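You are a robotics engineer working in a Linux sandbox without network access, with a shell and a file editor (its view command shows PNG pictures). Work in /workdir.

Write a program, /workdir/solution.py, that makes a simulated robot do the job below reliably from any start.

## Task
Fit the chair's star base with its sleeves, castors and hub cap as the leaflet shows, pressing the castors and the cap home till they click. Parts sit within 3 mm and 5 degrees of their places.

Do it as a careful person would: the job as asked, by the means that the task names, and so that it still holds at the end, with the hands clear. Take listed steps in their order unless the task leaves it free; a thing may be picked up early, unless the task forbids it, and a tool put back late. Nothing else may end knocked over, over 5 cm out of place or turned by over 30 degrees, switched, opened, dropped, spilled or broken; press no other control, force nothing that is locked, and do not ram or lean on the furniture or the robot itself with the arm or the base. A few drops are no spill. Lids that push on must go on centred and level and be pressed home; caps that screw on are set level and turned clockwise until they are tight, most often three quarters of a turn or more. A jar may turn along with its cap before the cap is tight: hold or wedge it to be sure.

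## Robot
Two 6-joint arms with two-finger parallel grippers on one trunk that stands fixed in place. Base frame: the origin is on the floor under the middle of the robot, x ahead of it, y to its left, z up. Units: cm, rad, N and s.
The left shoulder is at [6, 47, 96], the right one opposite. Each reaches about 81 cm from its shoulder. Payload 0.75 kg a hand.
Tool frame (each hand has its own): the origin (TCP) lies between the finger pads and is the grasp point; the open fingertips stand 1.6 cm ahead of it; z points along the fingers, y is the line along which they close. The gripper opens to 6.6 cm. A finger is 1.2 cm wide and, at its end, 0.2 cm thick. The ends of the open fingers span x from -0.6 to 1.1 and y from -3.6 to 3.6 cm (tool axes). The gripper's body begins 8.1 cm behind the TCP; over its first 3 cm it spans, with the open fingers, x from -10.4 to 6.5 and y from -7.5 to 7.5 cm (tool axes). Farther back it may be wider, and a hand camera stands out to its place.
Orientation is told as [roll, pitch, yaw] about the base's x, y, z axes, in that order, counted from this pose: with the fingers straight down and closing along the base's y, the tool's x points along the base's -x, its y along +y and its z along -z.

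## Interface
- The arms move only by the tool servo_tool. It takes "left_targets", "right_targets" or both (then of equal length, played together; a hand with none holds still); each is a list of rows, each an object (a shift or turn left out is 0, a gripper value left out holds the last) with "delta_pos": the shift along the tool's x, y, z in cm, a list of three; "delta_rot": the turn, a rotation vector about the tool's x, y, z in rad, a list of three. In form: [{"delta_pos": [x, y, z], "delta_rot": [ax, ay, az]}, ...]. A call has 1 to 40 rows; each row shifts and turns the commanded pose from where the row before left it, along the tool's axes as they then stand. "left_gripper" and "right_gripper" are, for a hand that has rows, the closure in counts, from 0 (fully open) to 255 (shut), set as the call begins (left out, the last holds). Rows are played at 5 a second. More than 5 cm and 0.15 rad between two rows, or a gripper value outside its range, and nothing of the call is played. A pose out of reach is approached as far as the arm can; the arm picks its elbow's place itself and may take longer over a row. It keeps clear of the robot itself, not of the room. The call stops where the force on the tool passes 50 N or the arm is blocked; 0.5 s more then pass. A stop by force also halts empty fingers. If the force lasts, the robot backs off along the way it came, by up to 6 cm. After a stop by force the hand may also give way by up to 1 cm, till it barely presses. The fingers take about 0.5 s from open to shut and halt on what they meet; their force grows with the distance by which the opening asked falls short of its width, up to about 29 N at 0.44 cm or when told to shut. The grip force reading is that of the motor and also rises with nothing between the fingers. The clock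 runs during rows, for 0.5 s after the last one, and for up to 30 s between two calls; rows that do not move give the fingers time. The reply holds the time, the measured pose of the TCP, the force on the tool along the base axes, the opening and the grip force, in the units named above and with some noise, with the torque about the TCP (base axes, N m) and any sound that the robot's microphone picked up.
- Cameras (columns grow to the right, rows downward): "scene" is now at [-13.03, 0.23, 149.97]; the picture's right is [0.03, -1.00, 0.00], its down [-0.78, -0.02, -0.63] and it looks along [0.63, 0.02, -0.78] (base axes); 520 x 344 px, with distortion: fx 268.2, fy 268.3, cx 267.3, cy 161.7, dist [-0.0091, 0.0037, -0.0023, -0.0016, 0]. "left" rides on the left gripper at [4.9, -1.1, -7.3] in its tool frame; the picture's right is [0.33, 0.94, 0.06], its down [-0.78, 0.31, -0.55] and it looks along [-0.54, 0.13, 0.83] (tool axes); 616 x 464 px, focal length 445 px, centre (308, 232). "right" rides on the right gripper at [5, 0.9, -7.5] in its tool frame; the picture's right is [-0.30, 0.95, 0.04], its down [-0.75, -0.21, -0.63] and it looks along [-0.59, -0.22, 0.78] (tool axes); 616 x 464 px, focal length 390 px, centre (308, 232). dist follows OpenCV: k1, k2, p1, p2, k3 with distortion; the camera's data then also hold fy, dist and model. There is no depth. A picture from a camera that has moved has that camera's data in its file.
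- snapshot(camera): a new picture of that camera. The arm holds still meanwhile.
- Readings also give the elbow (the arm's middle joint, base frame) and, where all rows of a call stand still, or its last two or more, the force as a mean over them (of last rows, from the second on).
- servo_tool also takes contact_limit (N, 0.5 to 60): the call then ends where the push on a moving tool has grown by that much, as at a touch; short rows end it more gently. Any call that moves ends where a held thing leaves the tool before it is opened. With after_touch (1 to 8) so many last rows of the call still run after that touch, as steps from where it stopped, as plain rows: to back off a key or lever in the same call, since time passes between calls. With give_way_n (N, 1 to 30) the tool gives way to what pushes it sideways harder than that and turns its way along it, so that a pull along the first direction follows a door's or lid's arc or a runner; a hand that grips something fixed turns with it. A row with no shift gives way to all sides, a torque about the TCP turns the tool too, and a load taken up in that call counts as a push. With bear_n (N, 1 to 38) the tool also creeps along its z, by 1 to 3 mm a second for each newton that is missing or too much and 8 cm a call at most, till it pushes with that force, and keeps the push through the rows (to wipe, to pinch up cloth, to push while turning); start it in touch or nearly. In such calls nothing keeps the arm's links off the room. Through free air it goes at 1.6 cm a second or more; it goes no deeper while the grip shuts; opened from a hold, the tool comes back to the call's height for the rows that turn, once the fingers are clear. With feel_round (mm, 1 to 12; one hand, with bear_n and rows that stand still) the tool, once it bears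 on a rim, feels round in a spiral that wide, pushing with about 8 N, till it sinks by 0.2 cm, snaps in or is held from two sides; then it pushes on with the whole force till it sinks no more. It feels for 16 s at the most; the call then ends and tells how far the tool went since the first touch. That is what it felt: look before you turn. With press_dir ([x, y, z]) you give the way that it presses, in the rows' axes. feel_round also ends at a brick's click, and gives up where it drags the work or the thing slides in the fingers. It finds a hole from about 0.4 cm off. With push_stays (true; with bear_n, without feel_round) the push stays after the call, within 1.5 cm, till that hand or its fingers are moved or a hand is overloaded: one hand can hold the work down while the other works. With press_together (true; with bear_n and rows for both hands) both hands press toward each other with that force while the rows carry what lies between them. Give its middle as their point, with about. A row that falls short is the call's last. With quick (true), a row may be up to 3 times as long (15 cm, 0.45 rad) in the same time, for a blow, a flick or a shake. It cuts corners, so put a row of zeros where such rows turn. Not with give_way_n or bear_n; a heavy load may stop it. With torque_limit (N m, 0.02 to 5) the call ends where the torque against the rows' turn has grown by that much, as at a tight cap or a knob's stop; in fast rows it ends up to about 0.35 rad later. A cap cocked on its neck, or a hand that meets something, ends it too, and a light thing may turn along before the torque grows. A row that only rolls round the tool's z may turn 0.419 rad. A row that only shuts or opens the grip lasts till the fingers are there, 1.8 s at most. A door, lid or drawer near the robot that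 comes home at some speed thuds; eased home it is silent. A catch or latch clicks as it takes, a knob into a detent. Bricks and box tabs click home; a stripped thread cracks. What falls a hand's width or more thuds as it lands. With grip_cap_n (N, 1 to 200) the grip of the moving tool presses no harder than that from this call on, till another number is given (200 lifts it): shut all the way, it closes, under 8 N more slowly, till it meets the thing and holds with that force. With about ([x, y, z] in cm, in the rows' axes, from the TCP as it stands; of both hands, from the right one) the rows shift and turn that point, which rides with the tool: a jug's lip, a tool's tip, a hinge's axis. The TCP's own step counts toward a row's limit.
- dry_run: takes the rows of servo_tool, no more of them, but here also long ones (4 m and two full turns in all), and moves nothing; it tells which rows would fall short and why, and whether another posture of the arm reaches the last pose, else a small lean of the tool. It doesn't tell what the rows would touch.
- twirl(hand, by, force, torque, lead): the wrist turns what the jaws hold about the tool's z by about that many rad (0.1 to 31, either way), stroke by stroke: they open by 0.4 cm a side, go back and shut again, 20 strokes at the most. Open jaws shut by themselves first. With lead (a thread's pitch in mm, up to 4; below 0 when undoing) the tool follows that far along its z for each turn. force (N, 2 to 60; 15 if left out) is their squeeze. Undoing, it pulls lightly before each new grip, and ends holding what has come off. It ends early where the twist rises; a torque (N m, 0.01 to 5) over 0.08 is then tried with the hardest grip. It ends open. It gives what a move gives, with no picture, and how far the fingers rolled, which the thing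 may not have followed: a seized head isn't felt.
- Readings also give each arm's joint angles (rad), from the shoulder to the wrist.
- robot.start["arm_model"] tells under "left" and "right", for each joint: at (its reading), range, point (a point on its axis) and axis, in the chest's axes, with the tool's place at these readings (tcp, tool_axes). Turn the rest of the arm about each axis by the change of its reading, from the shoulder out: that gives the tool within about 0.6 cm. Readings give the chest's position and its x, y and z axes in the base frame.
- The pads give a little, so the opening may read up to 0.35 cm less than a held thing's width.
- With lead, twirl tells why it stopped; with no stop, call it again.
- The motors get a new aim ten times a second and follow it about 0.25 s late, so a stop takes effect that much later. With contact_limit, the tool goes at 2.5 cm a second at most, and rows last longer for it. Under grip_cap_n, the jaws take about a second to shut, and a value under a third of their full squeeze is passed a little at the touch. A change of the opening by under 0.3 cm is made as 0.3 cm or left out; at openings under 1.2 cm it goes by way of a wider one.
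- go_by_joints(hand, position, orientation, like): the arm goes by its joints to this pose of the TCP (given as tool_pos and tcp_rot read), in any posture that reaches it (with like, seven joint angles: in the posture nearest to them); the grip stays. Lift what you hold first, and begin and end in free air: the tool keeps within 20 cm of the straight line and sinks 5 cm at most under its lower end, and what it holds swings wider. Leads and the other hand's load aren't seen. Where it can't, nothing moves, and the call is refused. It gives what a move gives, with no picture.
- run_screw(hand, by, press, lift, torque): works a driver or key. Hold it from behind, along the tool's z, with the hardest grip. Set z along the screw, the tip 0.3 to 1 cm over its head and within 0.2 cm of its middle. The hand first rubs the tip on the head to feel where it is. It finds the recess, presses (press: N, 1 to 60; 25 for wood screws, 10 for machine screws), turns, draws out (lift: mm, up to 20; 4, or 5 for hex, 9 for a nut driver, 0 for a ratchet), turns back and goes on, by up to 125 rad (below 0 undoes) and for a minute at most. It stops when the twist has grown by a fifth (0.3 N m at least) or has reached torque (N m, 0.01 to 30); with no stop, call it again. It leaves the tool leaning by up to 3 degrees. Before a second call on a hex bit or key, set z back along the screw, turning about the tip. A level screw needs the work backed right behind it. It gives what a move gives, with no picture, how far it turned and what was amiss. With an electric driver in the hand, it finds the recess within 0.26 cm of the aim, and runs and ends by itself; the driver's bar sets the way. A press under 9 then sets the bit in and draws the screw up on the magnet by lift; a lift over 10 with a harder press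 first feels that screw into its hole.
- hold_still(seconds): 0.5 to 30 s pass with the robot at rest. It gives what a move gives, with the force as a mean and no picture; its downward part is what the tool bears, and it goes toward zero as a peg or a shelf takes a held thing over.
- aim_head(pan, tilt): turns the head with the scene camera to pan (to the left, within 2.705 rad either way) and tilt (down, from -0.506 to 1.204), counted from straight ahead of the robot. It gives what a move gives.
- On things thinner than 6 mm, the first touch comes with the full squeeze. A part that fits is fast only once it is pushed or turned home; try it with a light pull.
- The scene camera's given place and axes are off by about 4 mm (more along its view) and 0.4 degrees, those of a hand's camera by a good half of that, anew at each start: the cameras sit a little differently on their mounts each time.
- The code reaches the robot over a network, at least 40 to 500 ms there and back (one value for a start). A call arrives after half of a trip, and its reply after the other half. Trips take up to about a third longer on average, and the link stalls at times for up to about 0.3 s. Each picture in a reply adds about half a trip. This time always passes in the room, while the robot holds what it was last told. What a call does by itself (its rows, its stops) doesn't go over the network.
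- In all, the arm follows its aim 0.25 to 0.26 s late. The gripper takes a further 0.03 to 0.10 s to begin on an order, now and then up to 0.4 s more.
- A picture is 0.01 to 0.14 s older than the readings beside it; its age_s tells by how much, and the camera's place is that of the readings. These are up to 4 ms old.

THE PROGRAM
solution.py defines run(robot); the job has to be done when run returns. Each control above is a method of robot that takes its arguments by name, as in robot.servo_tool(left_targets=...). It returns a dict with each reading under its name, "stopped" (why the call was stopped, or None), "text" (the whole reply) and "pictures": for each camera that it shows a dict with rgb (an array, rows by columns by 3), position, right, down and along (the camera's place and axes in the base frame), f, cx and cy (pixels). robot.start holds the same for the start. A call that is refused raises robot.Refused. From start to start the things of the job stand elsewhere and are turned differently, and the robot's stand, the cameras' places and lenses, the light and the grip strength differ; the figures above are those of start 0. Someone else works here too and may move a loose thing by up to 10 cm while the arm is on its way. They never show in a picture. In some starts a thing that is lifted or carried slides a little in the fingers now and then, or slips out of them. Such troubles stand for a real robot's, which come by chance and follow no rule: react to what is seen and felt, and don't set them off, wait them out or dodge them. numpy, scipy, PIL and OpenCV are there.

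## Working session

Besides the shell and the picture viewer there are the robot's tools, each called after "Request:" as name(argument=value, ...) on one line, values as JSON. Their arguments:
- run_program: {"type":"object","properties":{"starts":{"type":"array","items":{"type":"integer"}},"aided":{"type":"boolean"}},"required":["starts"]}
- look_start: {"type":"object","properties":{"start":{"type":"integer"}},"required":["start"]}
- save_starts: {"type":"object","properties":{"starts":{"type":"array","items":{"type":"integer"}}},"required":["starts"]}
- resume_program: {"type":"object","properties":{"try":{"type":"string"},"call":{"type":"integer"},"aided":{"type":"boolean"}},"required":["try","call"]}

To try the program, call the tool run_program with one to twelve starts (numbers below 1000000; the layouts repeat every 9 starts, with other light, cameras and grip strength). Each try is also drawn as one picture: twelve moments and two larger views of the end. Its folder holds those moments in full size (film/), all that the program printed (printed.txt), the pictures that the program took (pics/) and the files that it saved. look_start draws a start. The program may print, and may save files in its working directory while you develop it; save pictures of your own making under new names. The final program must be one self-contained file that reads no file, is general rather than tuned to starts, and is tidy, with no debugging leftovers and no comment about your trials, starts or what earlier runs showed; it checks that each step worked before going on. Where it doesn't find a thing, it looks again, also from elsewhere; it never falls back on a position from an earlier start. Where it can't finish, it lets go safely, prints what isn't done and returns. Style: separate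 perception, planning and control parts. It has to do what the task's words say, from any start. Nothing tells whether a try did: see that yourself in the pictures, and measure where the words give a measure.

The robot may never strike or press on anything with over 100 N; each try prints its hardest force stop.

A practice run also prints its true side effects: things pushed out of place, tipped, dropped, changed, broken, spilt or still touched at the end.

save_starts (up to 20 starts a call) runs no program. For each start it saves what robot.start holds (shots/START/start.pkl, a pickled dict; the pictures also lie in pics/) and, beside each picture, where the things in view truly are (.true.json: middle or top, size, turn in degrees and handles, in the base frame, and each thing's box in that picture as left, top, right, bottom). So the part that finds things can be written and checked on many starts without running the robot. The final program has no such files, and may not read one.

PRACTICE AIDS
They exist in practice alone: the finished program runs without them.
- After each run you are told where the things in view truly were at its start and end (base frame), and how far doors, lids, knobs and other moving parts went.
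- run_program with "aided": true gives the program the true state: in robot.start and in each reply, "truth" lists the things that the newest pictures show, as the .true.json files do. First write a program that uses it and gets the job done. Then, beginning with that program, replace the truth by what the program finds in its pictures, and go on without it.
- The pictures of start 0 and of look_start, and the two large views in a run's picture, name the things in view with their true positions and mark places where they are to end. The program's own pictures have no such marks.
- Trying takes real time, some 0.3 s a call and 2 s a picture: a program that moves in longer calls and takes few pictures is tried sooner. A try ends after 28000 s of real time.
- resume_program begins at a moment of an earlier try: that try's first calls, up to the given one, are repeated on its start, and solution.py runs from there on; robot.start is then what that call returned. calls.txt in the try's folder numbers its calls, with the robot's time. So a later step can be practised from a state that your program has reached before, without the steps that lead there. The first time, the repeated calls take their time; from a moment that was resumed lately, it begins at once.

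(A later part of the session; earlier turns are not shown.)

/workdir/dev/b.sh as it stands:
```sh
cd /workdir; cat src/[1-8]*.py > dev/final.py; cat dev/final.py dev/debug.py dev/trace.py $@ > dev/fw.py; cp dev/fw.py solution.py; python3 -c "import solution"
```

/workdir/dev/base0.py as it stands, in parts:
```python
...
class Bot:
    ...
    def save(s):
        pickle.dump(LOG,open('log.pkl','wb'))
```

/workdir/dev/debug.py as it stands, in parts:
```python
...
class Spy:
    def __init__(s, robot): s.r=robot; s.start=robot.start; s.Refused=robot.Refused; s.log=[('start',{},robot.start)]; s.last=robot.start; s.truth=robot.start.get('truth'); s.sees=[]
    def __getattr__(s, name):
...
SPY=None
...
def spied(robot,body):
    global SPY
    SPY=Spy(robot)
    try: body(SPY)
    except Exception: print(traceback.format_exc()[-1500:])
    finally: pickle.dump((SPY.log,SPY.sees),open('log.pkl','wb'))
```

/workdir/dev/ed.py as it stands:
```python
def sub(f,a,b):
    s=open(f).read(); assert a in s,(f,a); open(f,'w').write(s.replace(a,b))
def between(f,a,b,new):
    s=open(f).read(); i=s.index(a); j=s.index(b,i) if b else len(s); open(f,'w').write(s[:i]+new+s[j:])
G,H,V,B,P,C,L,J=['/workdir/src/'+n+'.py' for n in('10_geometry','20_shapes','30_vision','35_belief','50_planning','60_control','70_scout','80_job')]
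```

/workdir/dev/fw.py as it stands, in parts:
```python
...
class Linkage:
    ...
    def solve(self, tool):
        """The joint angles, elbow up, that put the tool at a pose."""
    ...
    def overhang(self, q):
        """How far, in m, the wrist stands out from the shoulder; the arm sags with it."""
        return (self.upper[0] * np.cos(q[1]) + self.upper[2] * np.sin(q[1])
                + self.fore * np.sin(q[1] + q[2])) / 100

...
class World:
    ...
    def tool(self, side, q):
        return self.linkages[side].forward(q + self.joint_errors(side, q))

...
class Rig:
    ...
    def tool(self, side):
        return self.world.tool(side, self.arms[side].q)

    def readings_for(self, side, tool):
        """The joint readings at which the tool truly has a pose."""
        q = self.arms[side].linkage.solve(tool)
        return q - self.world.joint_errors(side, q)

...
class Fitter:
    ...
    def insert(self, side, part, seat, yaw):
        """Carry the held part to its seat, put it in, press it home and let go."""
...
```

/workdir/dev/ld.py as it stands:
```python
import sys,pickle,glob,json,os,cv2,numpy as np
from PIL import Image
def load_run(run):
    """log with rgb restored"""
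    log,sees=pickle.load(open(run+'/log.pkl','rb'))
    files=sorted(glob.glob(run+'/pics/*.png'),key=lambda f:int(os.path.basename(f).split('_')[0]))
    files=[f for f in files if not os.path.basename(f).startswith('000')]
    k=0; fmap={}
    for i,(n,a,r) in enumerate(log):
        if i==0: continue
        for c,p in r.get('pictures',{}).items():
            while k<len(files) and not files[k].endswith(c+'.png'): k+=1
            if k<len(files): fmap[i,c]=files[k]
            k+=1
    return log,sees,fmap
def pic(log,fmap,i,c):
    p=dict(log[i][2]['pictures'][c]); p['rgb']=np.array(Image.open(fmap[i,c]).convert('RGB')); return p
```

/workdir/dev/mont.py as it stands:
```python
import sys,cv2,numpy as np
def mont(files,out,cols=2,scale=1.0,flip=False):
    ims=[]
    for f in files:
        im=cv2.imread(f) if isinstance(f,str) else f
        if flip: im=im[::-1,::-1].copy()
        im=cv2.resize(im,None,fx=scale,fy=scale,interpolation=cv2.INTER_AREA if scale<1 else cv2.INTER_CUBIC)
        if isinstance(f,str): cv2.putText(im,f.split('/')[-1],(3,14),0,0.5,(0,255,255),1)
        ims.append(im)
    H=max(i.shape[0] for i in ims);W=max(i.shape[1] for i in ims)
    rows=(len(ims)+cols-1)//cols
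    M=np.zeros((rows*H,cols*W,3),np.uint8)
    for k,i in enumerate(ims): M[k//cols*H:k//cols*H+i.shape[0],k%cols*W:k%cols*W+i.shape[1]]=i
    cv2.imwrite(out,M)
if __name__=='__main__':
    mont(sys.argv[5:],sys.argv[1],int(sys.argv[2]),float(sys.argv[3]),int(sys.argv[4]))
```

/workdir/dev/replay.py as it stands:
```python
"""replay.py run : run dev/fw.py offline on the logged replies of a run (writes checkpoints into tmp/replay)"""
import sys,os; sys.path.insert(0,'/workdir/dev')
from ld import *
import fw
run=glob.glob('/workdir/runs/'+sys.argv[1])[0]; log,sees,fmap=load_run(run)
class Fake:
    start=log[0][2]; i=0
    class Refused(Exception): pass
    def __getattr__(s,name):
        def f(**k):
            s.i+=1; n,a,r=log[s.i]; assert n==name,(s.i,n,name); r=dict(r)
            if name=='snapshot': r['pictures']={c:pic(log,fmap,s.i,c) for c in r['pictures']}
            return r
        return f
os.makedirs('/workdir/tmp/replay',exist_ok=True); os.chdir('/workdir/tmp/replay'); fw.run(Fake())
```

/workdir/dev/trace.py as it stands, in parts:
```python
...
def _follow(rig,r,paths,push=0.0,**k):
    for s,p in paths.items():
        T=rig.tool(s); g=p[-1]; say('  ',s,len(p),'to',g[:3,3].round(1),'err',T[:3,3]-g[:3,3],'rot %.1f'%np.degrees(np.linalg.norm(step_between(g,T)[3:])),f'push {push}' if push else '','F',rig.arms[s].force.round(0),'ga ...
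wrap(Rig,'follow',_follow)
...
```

View /workdir/tmp/m2.png

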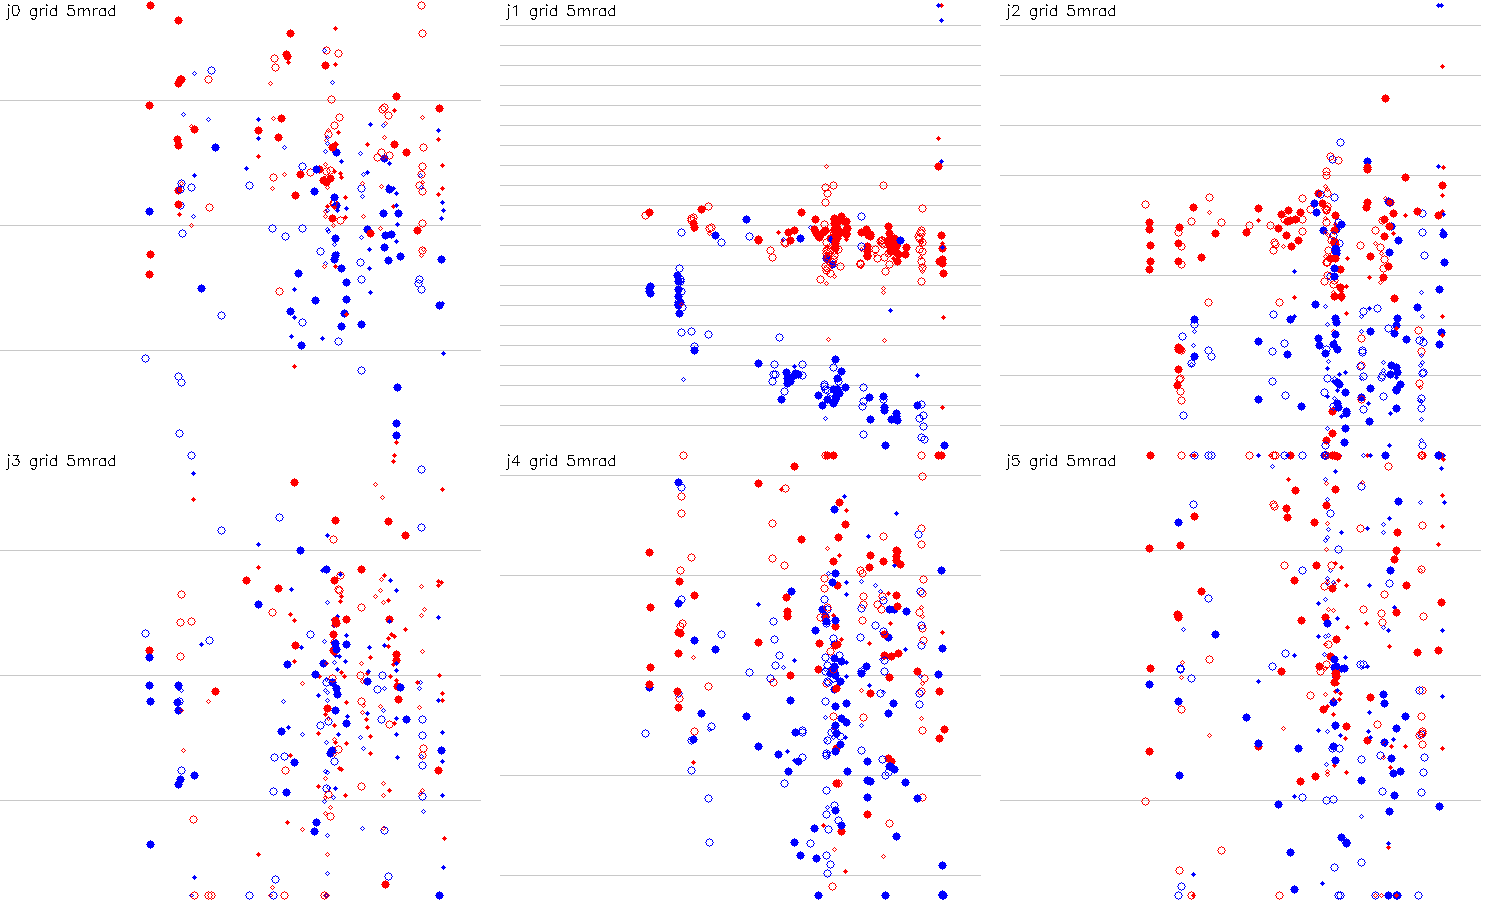

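```bash
cd /workdir && cat dev/fit1.py dev/fit1c.py dev/crop.py; grep -n "hub cap\|star" runs/012_start1/printed.txt | head -3; python3 - <<'E'
import sys; sys.path.insert(0,'dev')
from ld import *
log,sees,fmap=load_run('runs/012_start1')
for i in (393,413,417,422,424,427,432,442,453,457):
    print(i,[(t['name'],{k:v for k,v in t.items() if k not in('name','box','boxes')}) for t in log[i][2].get('truth',[]) if t['name'] in('hub cap','star base')])
E
```

```text
import sys; sys.path.insert(0,'dev')
from fw import *
from ld import *
from mont import mont
from scipy.optimize import least_squares
run='runs/009_start1'; log,sees,fmap=load_run(run); data=pickle.load(open(run+'/data.pkl','rb'))
def ring(prof): return np.vstack([circle(*r) for r in prof])
def sleeve(rf,hf,rb,hb,ri,ct,cb,di):
    return [(ring([(rf,0),(rf,hf-ct),(rf-ct,hf)]),None),(ring([(rb-cb*.7,-hb),(rb,-hb+cb),(rb,0.1)]),None),(circle(ri,hf-di),[0,0,1])]
def cap(r,h,r1,h1,h2,rp,hp,cp):
    return [(ring([(r,0),(r,h),(r1,h1),(1.2,h2)]),None),(ring([(rp-cp,-hp),(rp,-hp+cp),(rp,0.1)]),None),(circle(r,h),[0,0,1])]
def castor(ox,oz,r,yi,ci,ri,yo,co,ro,rh,yh,rb,hb,rs,hs,hc):
    out=[]
    for s in (1,-1):
        F=shift(ox,0,oz)@turn(s*np.pi/2)
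        out+=[(moved(F,ring([(ri,yi),(r,yi+ci),(r,yo-co),(ro,yo)])),None),(moved(F,circle(rh,yh)),F[:3,2])]
    return out+[(ring([(rb,hc),(rb,hb)]),None),(ring([(rs*.6,-hs),(rs,-hs+.25),(rs,0.3)]),None)]
name=sys.argv[1]
fn,d0,sd,tn,top={'sleeve':(sleeve,[1.14,.95,.73,2.05,.55,.1,.15,0.0],[.1,.1,.1,.1,.1,.03,.03,.001],'castor sleeve',.55),
 'cap':(cap,[2.83,1.0,2.55,1.25,1.38,2.33,.8,.15],[.1,.1,.1,.1,.05,.1,.1,.03],'hub cap',-.3),
 'castor':(castor,[1.55,3.8,2.3,.72,.25,2.05,2.2,.3,2.0,1.6,2.26,.95,3.0,.5,2.0,0.15],[.3,.3,.1,.1,.1,.1,.1,.1,.1,.1,.1,.1,.01,.1,.2,.02],'twin castor',-2.0)}[name]
d0=np.array(d0); sd=np.array(sd)
D=[x for x in data if x['tag'].startswith(tn)]; k=D[0]['size']; 
c=np.array([t for t in D[0]['truth'] if t['name']==tn][0]['centre'])
P0=pose(c+[-1.3*(name=='castor'),0,top*k])
side=D[0]['cam']; H0=inverse(D[5]['tools'][side])@P0
mount=inverse(D[0]['tools'][side])@D[0]['camera']
views=[]
for x in D:
    v=View(x['cam'],pic(log,fmap,x['call'],x['cam']),None)
    if not(x['cam']==side and 'held' in x['tag']): v.blank_out(fingers_shape(x['gaps'][x['cam']]),inverse(x['camera'])@x['tools'][x['cam']])
    views.append(v)
n=len(D); nd=len(d0)
x=np.r_[d0,np.zeros(12+6*n+6)]
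psd=np.r_[sd,[.5,.5,.5,.03,.08 if name=='castor' else .01,.1],[.5,.5,.5,.1,.1,.1],np.tile([.04,.04,.04,.004,.004,.004],n),[.1,.1,.1,.01,.01,.01]]
x0=x.copy()
def frame(x,i):
    d=D[i]
    W=P0@nudge(x[nd:nd+6]) if 'rest' in d['tag'] else d['tools'][side]@H0@nudge(x[nd+6:nd+12])
    if d['cam']!=side: W=W@nudge(x[-6:])
    F=inverse(d['camera'])@W@nudge(x[nd+12+6*i:nd+18+6*i]); F[:3,3]/=k
    return F
def sdist(poly,pts):
    h=poly[cv2.convexHull(poly.astype(np.float32),returnPoints=False)[:,0]]; s=np.roll(h,-1,0)-h; nn=unit(s[:,::-1]*[1,-1]); nn*=np.sign(((h-h.mean(0))*nn).sum(1))[:,None]
    return (pts@nn.T-(h*nn).sum(1)).max(1)
def outl(x,i):
    sh=[Piece(c,0,None if f is None else np.array(f,float)) for c,f in fn(*x[:nd])]; F=frame(x,i); d=D[i]
    scr=[]
    if d['cam']!=side:
        T=inverse(d['camera'])@d['tools'][side]; T[:3,3]/=k; scr=[(fingers_shape(d['gaps'][side]/k+0.35),T)]
    res=[]
    for j,p in enumerate(sh):
        for q in sh: q.tone=0 if q is p else None
        res.append(outline_of(views[i],sh,F,scr,3.0))
    return res
for it,reach in enumerate((14,10,8,6,4,3,2,2)):
    T=[]
    for i,v in enumerate(views):
        for j,o in enumerate(outl(x,i)):
            if not len(o.points): continue
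            rr=reach*(1.6 if frame(x,i)[2,3]<14 and reach>3 else 1)
            off=np.arange(-rr-1,rr+1.01,.25); sp=o.pixels[:,None]+off[:,None]*o.normals[:,None]
            pr=np.stack([map_coordinates(v.rgb[...,c],[sp[...,1],sp[...,0]],order=1,mode='nearest') for c in range(3)],-1)
            g=np.linalg.norm(pr[:,4:]-pr[:,:-4],axis=-1); off=off[2:-2]
            pk=np.where((g[:,1:-1]>=g[:,:-2])&(g[:,1:-1]>=g[:,2:]),g[:,1:-1],0); off=off[1:-1]
            b=(np.sqrt(pk)*np.exp(-.5*(off/rr)**2)).argmax(1); st=pk[np.arange(len(b)),b]; ok=st>3
            T.append((i,j,(o.pixels+off[b,None]*o.normals)[ok]))
    def res(x):
        sh=fn(*x[:nd]); Fs=[frame(x,i) for i in range(n)]
        r=np.concatenate([sdist(views[i].project(moved(Fs[i],sh[j][0])),p) for i,j,p in T if len(p)])
        s=reach/4
        r=np.sign(r)*np.sqrt(np.log1p((r/s)**2))*0.7
        return np.r_[r,(x-x0)/psd]
    x=least_squares(res,x,x_scale=psd,max_nfev=6).x
    print(it,np.round(x[:nd],3).tolist())
print(fn.__code__.co_varnames[:nd]); 
W=P0@nudge(x[nd:nd+6]); print('rest',W[:3,3],np.degrees(x[nd+3:nd+6]),'truth',c,'k',k); Hh=H0@nudge(x[nd+6:nd+12]); print('held',Hh[:3,3],np.degrees(step_between(DOWN,Hh)[3:]),'other',x[-6:])
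ims=[]
for i,v in enumerate(views):
    px=np.vstack([o.pixels for o in outl(x,i)]); m=(px.min(0)+px.max(0))/2; h=np.ptp(px,axis=0).max()*.6; s=200/h
    M=np.array([[-s,0,200+s*m[0]],[0,-s,200+s*m[1]]]); im=cv2.warpAffine(cv2.imread(fmap[D[i]['call'],D[i]['cam']]),M,(400,400),flags=cv2.INTER_CUBIC); im=(255*(im/255.)**.7).astype(np.uint8)
    for p in px@M[:,:2].T+M[:,2]: cv2.circle(im,tuple(np.rint(p).astype(int).tolist()),1,(0,255,0),-1)
    ims.append(im)
mont(ims,f'tmp/fit_{name}.png',4)
import sys; sys.path.insert(0,'dev')
from fw import *
from ld import *
from mont import mont
from scipy.optimize import least_squares
run='runs/009_start1'; log,sees,fmap=load_run(run); data=pickle.load(open(run+'/data.pkl','rb'))
def ring(prof): return np.vstack([circle(*r) for r in prof])
def sleeve(rf,hf,rb,hb,ri,ct,cb,di):
    return [(ring([(rf,0),(rf,hf-ct),(rf-ct,hf)]),None),(ring([(rb-cb*.7,-hb),(rb,-hb+cb),(rb,0.1)]),None),(circle(ri,hf-di),[0,0,1])]
def cap(r,h,r1,h1,h2,rp,hp,cp):
    return [(ring([(r,0),(r,h),(r1,h1),(1.2,h2)]),None),(ring([(rp-cp,-hp),(rp,-hp+cp),(rp,0.1)]),None),(circle(r,h),[0,0,1])]
def castor(ox,oz,r,yi,yo,co,ro,rh,yh,rb,hc,w,x0,z0,x1,z1,x2,z2,hs):
    out=[]
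    for s in (1,-1):
        F=shift(ox,0,oz)@turn(s*np.pi/2)
        out+=[(moved(F,ring([(r,yi),(r,yo-co),(ro,yo)])),None),(moved(F,circle(rh,yh)),F[:3,2])]
    quad=lambda a,b:(np.array([(x,y,z) for x,z in (a,b) for y in (-w,w)]),unit(np.array([a[1]-b[1],0,b[0]-a[0]])))
    return out+[(ring([(rb,hc),(rb,2.2)]),None),quad((x0,z0),(x1,z1)),quad((x1,z1),(x2,z2)),(ring([(.33,-hs),(.55,-hs+.25),(.55,0.3)]),None),
      (np.array([(x,y,z) for x,z in ((-.9,1),(x0,z0),(x1,z1),(x2,z2),(3.4,2.2),(1.5,1)) for y in (-w,w)]),None)]
name=sys.argv[1]
fn,d0,sd,tn,top={'sleeve':(sleeve,[1.14,.95,.73,2.05,.55,.1,.15,0.0],[.1,.1,.1,.1,.1,.03,.03,.001],'castor sleeve',.55),
 'cap':(cap,[2.83,1.0,2.55,1.25,1.38,2.33,.8,.15],[.1,.1,.1,.1,.05,.1,.1,.03],'hub cap',-.3),
 'castor':(castor,[1.5,3.4,2.44,.91,2.19,.17,2.12,1.743,2.218,1.01,.13,.5,-.9,3.2,1.35,4.85,3.3,4.05,2.3],[.1]*10+[.01]+[.1]*8,'twin castor',-1.65)}[name]
d0=np.array(d0); sd=np.array(sd)
D=[x for x in data if x['tag'].startswith(tn)]; k=D[0]['size']; 
c=np.array([t for t in D[0]['truth'] if t['name']==tn][0]['centre'])
P0=pose(c+[-1.7*(name=='castor'),0,top*k])
side=D[0]['cam']; H0=inverse(D[5]['tools'][side])@P0
mount=inverse(D[0]['tools'][side])@D[0]['camera']
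views=[]
for x in D:
    v=View(x['cam'],pic(log,fmap,x['call'],x['cam']),None)
    if not(x['cam']==side and 'held' in x['tag']): v.blank_out(fingers_shape(x['gaps'][x['cam']]),inverse(x['camera'])@x['tools'][x['cam']])
    views.append(v)
n=len(D); nd=len(d0)
x=np.r_[d0,np.zeros(12+6*n+6)]
psd=np.r_[sd,[.5,.5,.5,.03,.08 if name=='castor' else .01,.1],[.5,.5,.5,.1,.1,.1],np.tile([.04,.04,.04,.004,.004,.004],n),[.1,.1,.1,.01,.01,.01]]
x[nd+4]=np.radians(4); psd[nd+4]=1e-4; x0=x.copy()
def frame(x,i):
    d=D[i]
    W=P0@nudge(x[nd:nd+6]) if 'rest' in d['tag'] else d['tools'][side]@H0@nudge(x[nd+6:nd+12])
    if d['cam']!=side: W=W@nudge(x[-6:])
    F=inverse(d['camera'])@W@nudge(x[nd+12+6*i:nd+18+6*i]); F[:3,3]/=k
    return F
def sdist(poly,pts):
    h=poly[cv2.convexHull(poly.astype(np.float32),returnPoints=False)[:,0]]; s=np.roll(h,-1,0)-h; nn=unit(s[:,::-1]*[1,-1]); nn*=np.sign(((h-h.mean(0))*nn).sum(1))[:,None]
    return (pts@nn.T-(h*nn).sum(1)).max(1)
def outl(x,i):
    sh=[Piece(c,0,None if f is None else np.array(f,float)) for c,f in fn(*x[:nd])]; F=frame(x,i); d=D[i]
    scr=[]
    if d['cam']!=side:
        T=inverse(d['camera'])@d['tools'][side]; T[:3,3]/=k; scr=[(fingers_shape(d['gaps'][side]/k+0.35),T)]
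    res=[]
    for j,p in enumerate(sh[:-1] if d['cam']!=side else sh[:-2]):
        for q in sh: q.tone=0 if q is p else None
        res.append(outline_of(views[i],sh,F,scr,3.0))
    return res
for it,reach in enumerate((10,6,4,3,2,2)):
    T=[]
    for i,v in enumerate(views):
        for j,o in enumerate(outl(x,i)):
            if not len(o.points): continue
            rr=reach*(1.6 if frame(x,i)[2,3]<14 and reach>3 else 1)
            off=np.arange(-rr-1,rr+1.01,.25); sp=o.pixels[:,None]+off[:,None]*o.normals[:,None]
            pr=np.stack([map_coordinates(v.rgb[...,c],[sp[...,1],sp[...,0]],order=1,mode='nearest') for c in range(3)],-1)
            g=np.linalg.norm(pr[:,4:]-pr[:,:-4],axis=-1); off=off[2:-2]
            pk=np.where((g[:,1:-1]>=g[:,:-2])&(g[:,1:-1]>=g[:,2:]),g[:,1:-1],0); off=off[1:-1]
            b=(np.sqrt(pk)*np.exp(-.5*(off/rr)**2)).argmax(1); st=pk[np.arange(len(b)),b]; ok=st>3
            T.append((i,j,(o.pixels+off[b,None]*o.normals)[ok]))
    def res(x):
        sh=fn(*x[:nd]); Fs=[frame(x,i) for i in range(n)]
        r=np.concatenate([sdist(views[i].project(moved(Fs[i],sh[j][0])),p) for i,j,p in T if len(p)])
        s=reach/4
        r=np.sign(r)*np.sqrt(np.log1p((r/s)**2))*0.7
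        return np.r_[r,(x-x0)/psd]
    x=least_squares(res,x,x_scale=psd,max_nfev=6).x
    print(it,np.round(x[:nd],3).tolist())
print(fn.__code__.co_varnames[:nd]); 
W=P0@nudge(x[nd:nd+6]); print('rest',W[:3,3],np.degrees(x[nd+3:nd+6]),'truth',c,'k',k); Hh=H0@nudge(x[nd+6:nd+12]); print('held',Hh[:3,3],np.degrees(step_between(DOWN,Hh)[3:]),'other',x[-6:])
ims=[]
for i,v in enumerate(views):
    px=np.vstack([o.pixels for o in outl(x,i)]); m=(px.min(0)+px.max(0))/2; h=np.ptp(px,axis=0).max()*.6; s=200/h
    M=np.array([[-s,0,200+s*m[0]],[0,-s,200+s*m[1]]]); im=cv2.warpAffine(cv2.imread(fmap[D[i]['call'],D[i]['cam']]),M,(400,400),flags=cv2.INTER_CUBIC); im=(255*(im/255.)**.7).astype(np.uint8)
    for p in px@M[:,:2].T+M[:,2]: cv2.circle(im,tuple(np.rint(p).astype(int).tolist()),1,(0,255,0),-1)
    ims.append(im)
mont(ims,f'tmp/fit_{name}.png',4)
pickle.dump([(frame(x,i),views[i].focal,views[i].centre,fmap[D[i]['call'],D[i]['cam']]) for i in range(n)],open('tmp/castor_frames.pkl','wb'))
import cv2,sys,numpy as np
sys.path.insert(0,'dev')
from mont import mont
def crop(f,cx,cy,h,out=520,gamma=0.7,flip=True):
    im=cv2.imread(f)
    if flip: im=im[::-1,::-1]
    im=cv2.copyMakeBorder(im,h,h,h,h,cv2.BORDER_CONSTANT)
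    c=im[cy:cy+2*h,cx:cx+2*h]
    c=(255*(c/255.)**gamma).astype(np.uint8)
    return cv2.resize(c,(out,out),interpolation=cv2.INTER_CUBIC)
if __name__=='__main__':
    P='runs/009_start1/pics/'
    mont([crop(P+'067_left.png',320,240,95),crop(P+'069_left.png',320,230,95),crop(P+'072_left.png',325,230,95),
      crop(P+'117_right.png',300,225,45),crop(P+'119_right.png',308,225,45),crop(P+'121_right.png',305,220,45),
      crop(P+'167_right.png',295,205,75,gamma=.5),crop(P+'169_right.png',298,210,75,gamma=.5),crop(P+'171_right.png',300,205,75,gamma=.5)],'tmp/m1.png',3)
478:[391 815s] GRASP hub cap [38.41 51.52 74.82] tilt 26 yaw 120 seat yaw -44
484:hub cap: the part is not where it was; trying again
485:[396 830s] GRASP hub cap [38.22 51.53 74.73] tilt 26 yaw 120 seat yaw -44
393 [('star base', {'centre': [50.1, 1.6, 76.1], 'size': [50.6, 48.4, 5.2], 'yaw': -90.0, 'tilt': 0, 'foot_top_z': [73.5, 78.7]}), ('hub cap', {'centre': [38.4, 51.4, 74.6], 'size': [5.8, 5.8, 2.3], 'yaw': 106.0, 'tilt': 0, 'foot_top_z': [73.5, 75.8]})]
413 [('star base', {'centre': [50.1, 1.6, 76.1], 'size': [50.6, 48.4, 5.2], 'yaw': -90.0, 'tilt': 0, 'foot_top_z': [73.5, 78.7]}), ('hub cap', {'centre': [38.4, 51.4, 74.6], 'size': [5.8, 5.8, 2.3], 'yaw': 106.0, 'tilt': 0, 'foot_top_z': [73.5, 75.8]})]
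417 [('star base', {'centre': [50.1, 1.6, 76.1], 'size': [50.6, 48.4, 5.2], 'yaw': -90.0, 'tilt': 0, 'foot_top_z': [73.5, 78.7]}), ('hub cap', {'centre': [38.4, 51.4, 74.6], 'size': [5.8, 5.8, 2.3], 'yaw': 106.0, 'tilt': 0, 'foot_top_z': [73.5, 75.8]})]
422 [('star base', {'centre': [50.1, 1.6, 76.1], 'size': [50.6, 48.4, 5.2], 'yaw': -90.0, 'tilt': 0, 'foot_top_z': [73.5, 78.7]}), ('hub cap', {'centre': [38.7, 51.3, 78.8], 'size': [5.8, 5.8, 2.3], 'yaw': 106.0, 'tilt': 1, 'foot_top_z': [77.6, 80.0]})]
424 [('star base', {'centre': [50.1, 1.6, 76.1], 'size': [50.6, 48.4, 5.2], 'yaw': -90.0, 'tilt': 0, 'foot_top_z': [73.5, 78.7]}), ('hub cap', {'centre': [52.3, 1.6, 84.7], 'size': [5.8, 5.8, 2.3], 'yaw': -58.0, 'tilt': 1, 'foot_top_z': [83.5, 85.9]})]
427 [('star base', {'centre': [50.1, 1.6, 76.1], 'size': [50.6, 48.4, 5.2], 'yaw': -90.0, 'tilt': 0, 'foot_top_z': [73.5, 78.7]}), ('hub cap', {'centre': [52.4, 1.8, 81.6], 'size': [5.8, 5.8, 2.3], 'yaw': -58.0, 'tilt': 1, 'foot_top_z': [80.5, 82.8]})]
432 [('star base', {'centre': [50.1, 1.6, 76.1], 'size': [50.6, 48.4, 5.2], 'yaw': -90.0, 'tilt': 0, 'foot_top_z': [73.5, 78.7]}), ('hub cap', {'centre': [52.4, 1.6, 79.5], 'size': [5.8, 5.8, 2.3], 'yaw': -58.0, 'tilt': 1, 'foot_top_z': [78.3, 80.7]})]
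442 [('star base', {'centre': [49.8, 1.9, 76.1], 'size': [50.6, 48.4, 5.2], 'yaw': -89.0, 'tilt': 0, 'foot_top_z': [73.5, 78.7]}), ('hub cap', {'centre': [52.4, 1.7, 79.5], 'size': [5.8, 5.8, 2.3], 'yaw': -59.0, 'tilt': 14, 'foot_top_z': [77.5, 81.5]})]
453 [('star base', {'centre': [49.5, 2.3, 76.1], 'size': [50.6, 48.4, 5.2], 'yaw': -89.0, 'tilt': 0, 'foot_top_z': [73.5, 78.7]}), ('hub cap', {'centre': [52.2, 1.9, 79.5], 'size': [5.8, 5.8, 2.3], 'yaw': -63.0, 'tilt': 27, 'foot_top_z': [76.9, 82.2]})]
457 [('star base', {'centre': [49.5, 2.3, 76.1], 'size': [50.6, 48.4, 5.2], 'yaw': -89.0, 'tilt': 0, 'foot_top_z': [73.5, 78.7]}), ('hub cap', {'centre': [52.2, 1.9, 79.5], 'size': [5.8, 5.8, 2.3], 'yaw': -63.0, 'tilt': 27, 'foot_top_z': [76.9, 82.2]})]
```

View /workdir/runs/012_start1/film.png

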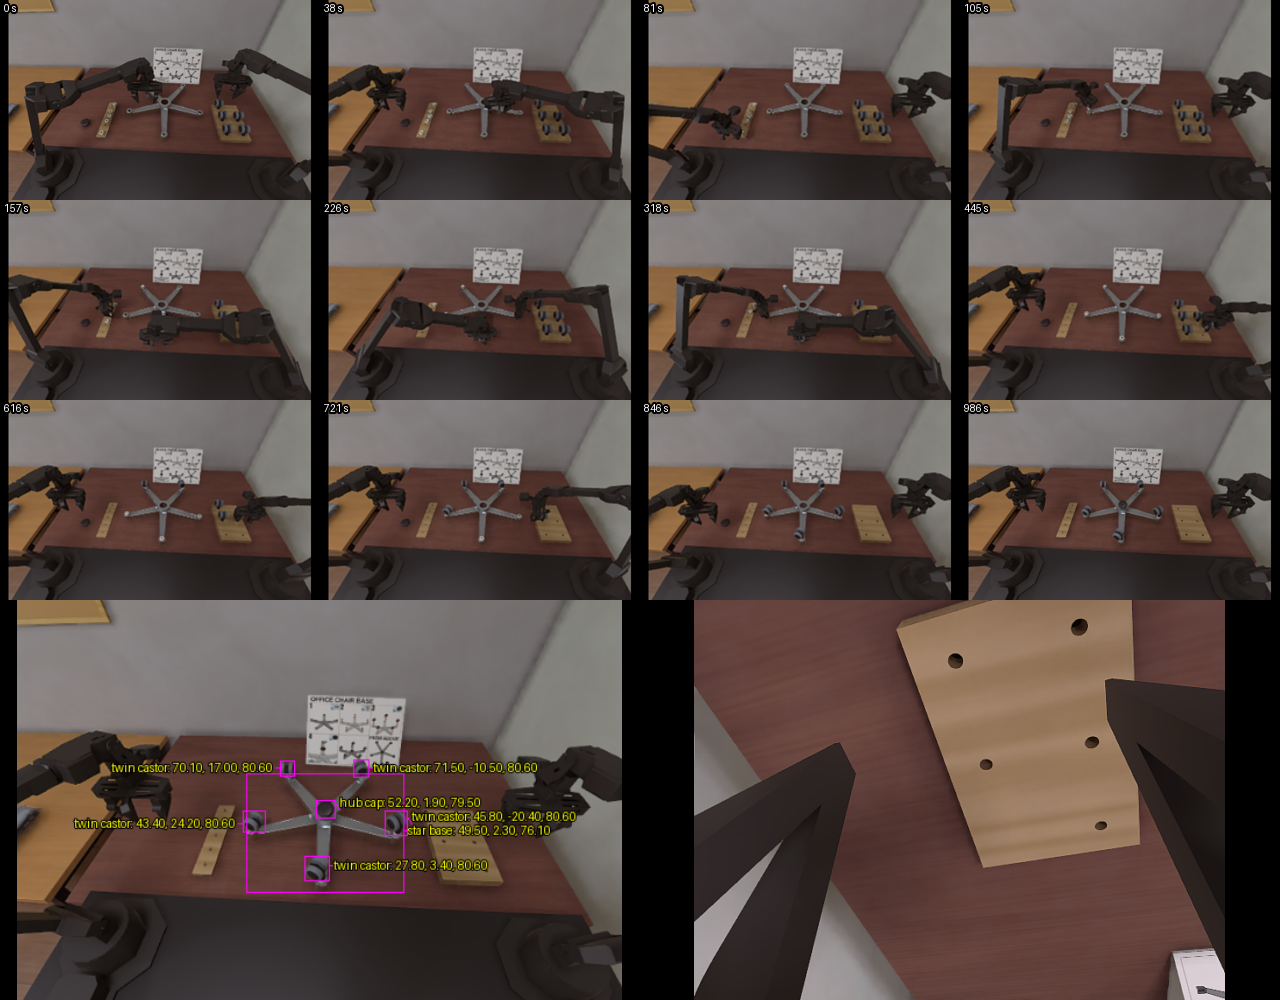

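```bash
cd /workdir && ls runs/012_start1/film; python3 - <<'E'
import sys; sys.path.insert(0,'dev')
from ld import *
log,sees,fmap=load_run('runs/012_start1')
for i in (0,221,222,223,227,457):
    print(i)
    for t in log[i][2].get('truth',[]):
        if i in(0,457) or ('castor' in t['name'] and t['centre'][1]>-30 and t['centre'][1]<-15 and t['centre'][0]<55): print('  ',{k:v for k,v in t.items() if k not in('box','boxes')})
E
```

```text
00_0s.png
01_38s.png
02_81s.png
03_105s.png
04_157s.png
05_226s.png
06_318s.png
07_445s.png
08_616s.png
09_721s.png
10_846s.png
11_986s.png
0
   {'name': 'star base', 'centre': [53.3, 0.7, 76.1], 'size': [50.6, 48.4, 5.2], 'yaw': -89.0, 'tilt': 0, 'foot_top_z': [73.5, 78.7]}
   {'name': 'castor sleeve', 'centre': [30.2, 37.1, 76.3], 'size': [2.4, 2.3, 3.1], 'yaw': -73.0, 'tilt': 0, 'foot_top_z': [74.7, 77.8]}
   {'name': 'castor sleeve', 'centre': [38.7, 36.6, 76.3], 'size': [2.4, 2.3, 3.1], 'yaw': -106.0, 'tilt': 0, 'foot_top_z': [74.7, 77.8]}
   {'name': 'castor sleeve', 'centre': [42.5, 36.0, 76.3], 'size': [2.4, 2.3, 3.1], 'yaw': -102.0, 'tilt': 0, 'foot_top_z': [74.7, 77.8]}
   {'name': 'castor sleeve', 'centre': [46.5, 36.5, 76.3], 'size': [2.4, 2.3, 3.1], 'yaw': -82.0, 'tilt': 0, 'foot_top_z': [74.7, 77.8]}
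   {'name': 'castor sleeve', 'centre': [53.0, 35.9, 76.3], 'size': [2.4, 2.3, 3.1], 'yaw': -72.0, 'tilt': 0, 'foot_top_z': [74.7, 77.8]}
   {'name': 'twin castor', 'centre': [35.0, -36.2, 78.2], 'size': [5.2, 4.7, 8.3], 'yaw': 0.0, 'tilt': 4, 'foot_top_z': [73.9, 82.6]}
   {'name': 'twin castor', 'centre': [35.1, -45.9, 78.2], 'size': [5.2, 4.7, 8.3], 'yaw': 0.0, 'tilt': 4, 'foot_top_z': [73.9, 82.6]}
   {'name': 'twin castor', 'centre': [45.0, -36.2, 78.2], 'size': [5.2, 4.7, 8.3], 'yaw': 0.0, 'tilt': 4, 'foot_top_z': [73.9, 82.6]}
   {'name': 'twin castor', 'centre': [45.1, -45.8, 78.2], 'size': [5.2, 4.7, 8.3], 'yaw': 0.0, 'tilt': 4, 'foot_top_z': [73.9, 82.6]}
   {'name': 'twin castor', 'centre': [55.1, -36.1, 78.2], 'size': [5.2, 4.7, 8.3], 'yaw': 0.0, 'tilt': 4, 'foot_top_z': [73.9, 82.6]}
   {'name': 'hub cap', 'centre': [38.4, 51.4, 74.6], 'size': [5.8, 5.8, 2.3], 'yaw': 106.0, 'tilt': 0, 'foot_top_z': [73.5, 75.8]}
221
   {'name': 'castor sleeve', 'centre': [45.5, -21.7, 77.1], 'size': [2.4, 2.3, 3.1], 'yaw': 73.0, 'tilt': 2, 'foot_top_z': [75.5, 78.7]}
   {'name': 'twin castor', 'centre': [46.7, -20.9, 81.7], 'size': [5.2, 4.7, 8.3], 'yaw': 33.0, 'tilt': 2, 'foot_top_z': [77.5, 85.9]}
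222
   {'name': 'castor sleeve', 'centre': [45.5, -21.6, 77.1], 'size': [2.4, 2.3, 3.1], 'yaw': 71.0, 'tilt': 0, 'foot_top_z': [75.5, 78.6]}
   {'name': 'twin castor', 'centre': [46.7, -20.9, 80.7], 'size': [5.2, 4.7, 8.3], 'yaw': 33.0, 'tilt': 2, 'foot_top_z': [76.4, 84.9]}
223
   {'name': 'castor sleeve', 'centre': [45.5, -21.6, 77.1], 'size': [2.4, 2.3, 3.1], 'yaw': 71.0, 'tilt': 0, 'foot_top_z': [75.5, 78.6]}
   {'name': 'twin castor', 'centre': [46.7, -20.9, 80.7], 'size': [5.2, 4.7, 8.3], 'yaw': 33.0, 'tilt': 2, 'foot_top_z': [76.4, 84.9]}
227
   {'name': 'castor sleeve', 'centre': [45.5, -21.6, 77.1], 'size': [2.4, 2.3, 3.1], 'yaw': 71.0, 'tilt': 0, 'foot_top_z': [75.5, 78.6]}
   {'name': 'twin castor', 'centre': [46.8, -20.8, 80.6], 'size': [5.2, 4.7, 8.3], 'yaw': 33.0, 'tilt': 0, 'foot_top_z': [76.4, 84.8]}
457
   {'name': 'star base', 'centre': [49.5, 2.3, 76.1], 'size': [50.6, 48.4, 5.2], 'yaw': -89.0, 'tilt': 0, 'foot_top_z': [73.5, 78.7]}
   {'name': 'castor sleeve', 'centre': [44.0, 25.6, 77.1], 'size': [2.4, 2.3, 3.1], 'yaw': -73.0, 'tilt': 0, 'foot_top_z': [75.5, 78.6]}
   {'name': 'castor sleeve', 'centre': [27.2, 2.0, 77.1], 'size': [2.4, 2.3, 3.1], 'yaw': -37.0, 'tilt': 0, 'foot_top_z': [75.5, 78.6]}
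   {'name': 'castor sleeve', 'centre': [44.5, -21.2, 77.1], 'size': [2.4, 2.3, 3.1], 'yaw': 36.0, 'tilt': 0, 'foot_top_z': [75.5, 78.6]}
   {'name': 'castor sleeve', 'centre': [71.9, -12.0, 77.1], 'size': [2.4, 2.3, 3.1], 'yaw': 109.0, 'tilt': 0, 'foot_top_z': [75.5, 78.6]}
   {'name': 'castor sleeve', 'centre': [71.6, 16.9, 77.1], 'size': [2.4, 2.3, 3.1], 'yaw': 34.0, 'tilt': 0, 'foot_top_z': [75.5, 78.6]}
   {'name': 'twin castor', 'centre': [70.1, 17.0, 80.6], 'size': [5.2, 4.7, 8.3], 'yaw': 178.0, 'tilt': 0, 'foot_top_z': [76.4, 84.8]}
   {'name': 'twin castor', 'centre': [43.4, 24.2, 80.6], 'size': [5.2, 4.7, 8.3], 'yaw': -111.0, 'tilt': 0, 'foot_top_z': [76.4, 84.8]}
   {'name': 'twin castor', 'centre': [45.8, -20.4, 80.6], 'size': [5.2, 4.7, 8.3], 'yaw': 34.0, 'tilt': 0, 'foot_top_z': [76.4, 84.8]}
   {'name': 'twin castor', 'centre': [71.5, -10.5, 80.6], 'size': [5.2, 4.7, 8.3], 'yaw': 106.0, 'tilt': 0, 'foot_top_z': [76.4, 84.8]}
   {'name': 'twin castor', 'centre': [27.8, 3.4, 80.6], 'size': [5.2, 4.7, 8.3], 'yaw': 66.0, 'tilt': 0, 'foot_top_z': [76.4, 84.8]}
   {'name': 'hub cap', 'centre': [52.2, 1.9, 79.5], 'size': [5.8, 5.8, 2.3], 'yaw': -63.0, 'tilt': 27, 'foot_top_z': [76.9, 82.2]}
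```

```bash
cd /workdir && python3 - <<'E'
import sys; sys.path.insert(0,'dev')
from ed import *
sub('dev/trace.py',"        T=rig.tool(s); g=p[-1];","        a=rig.arms[s]; SPY.moves.append(np.r_[len(SPY.log)-1,s=='left',len(paths),push,a.linkage.overhang(a.q),a.way,a.linkage.solve(a.aim)-a.q,rig.readings_for(s,p[-1])-a.q,a.q])\n        T=rig.tool(s); g=p[-1];")
sub('dev/debug.py',"s.sees=[]","s.sees=[]; s.moves=[]")
sub('dev/debug.py',"finally: pickle.dump((SPY.log,SPY.sees),open('log.pkl','wb'))","finally: pickle.dump((SPY.log,SPY.sees),open('log.pkl','wb')); np.save('moves.npy',np.array(SPY.moves))")
E
bash dev/b.sh; python3 dev/replay.py '012*' > tmp/replay.txt; cat > dev/fr2.py <<'E'
import numpy as np,sys,glob
np.set_printoptions(suppress=True,precision=1,linewidth=200)
for f in sys.argv[1:]:
  M=np.load(f); print(f)
  for side in (1,0):
    A=M[(M[:,1]==side)&(M[:,2]==1)&(M[:,3]==0)]; oh=A[:,4]; way=A[:,5:11]; lag=A[:,11:17]*1e3; q=A[:,23:29]; out=[]
    for j in range(6):
        ok=np.abs(way[:,j])>.95; w=way[ok,j]; X=np.c_[np.ones(ok.sum()),w]
        if j==1: X=np.c_[X,oh[ok]-.45,w*(oh[ok]-.45)]
        if j==2: s=np.sin(q[ok,1]+q[ok,2])-.9; X=np.c_[X,s,w*s]
        wt=np.ones(len(X))
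        for _ in range(5): c=np.linalg.lstsq(X*wt[:,None],lag[ok,j]*wt,rcond=None)[0]; r=lag[ok,j]-X@c; wt=1/np.sqrt(1+(r/5)**2)
        r=np.clip(r,-10,10); out.append(f'j{j}{c} sd{r.std():.1f} ac{np.corrcoef(r[1:],r[:-1])[0,1]:.1f}')
    print(' ',' | '.join(out))
E
python3 dev/fr2.py tmp/replay/moves.npy
```

```text
tmp/replay/moves.npy
  j0[1.1 3.4] sd2.2 ac-0.0 | j1[-24.6  20.9 -55.1  29.6] sd2.9 ac0.5 | j2[-6.9  6.6  2.6 -0.7] sd3.8 ac0.2 | j3[0.4 2.4] sd3.5 ac0.1 | j4[0.2 3.6] sd4.3 ac0.3 | j5[0.6 3.7] sd4.3 ac0.0
  j0[1.4 2.1] sd2.5 ac-0.1 | j1[-24.9  18.7 -43.2  25.1] sd3.7 ac0.5 | j2[-8.4  7.4 -9.6  3.3] sd3.8 ac0.2 | j3[-1.7  1.8] sd4.8 ac-0.1 | j4[1.  2.9] sd4.0 ac0.2 | j5[1.2 2.9] sd5.8 ac0.1
```

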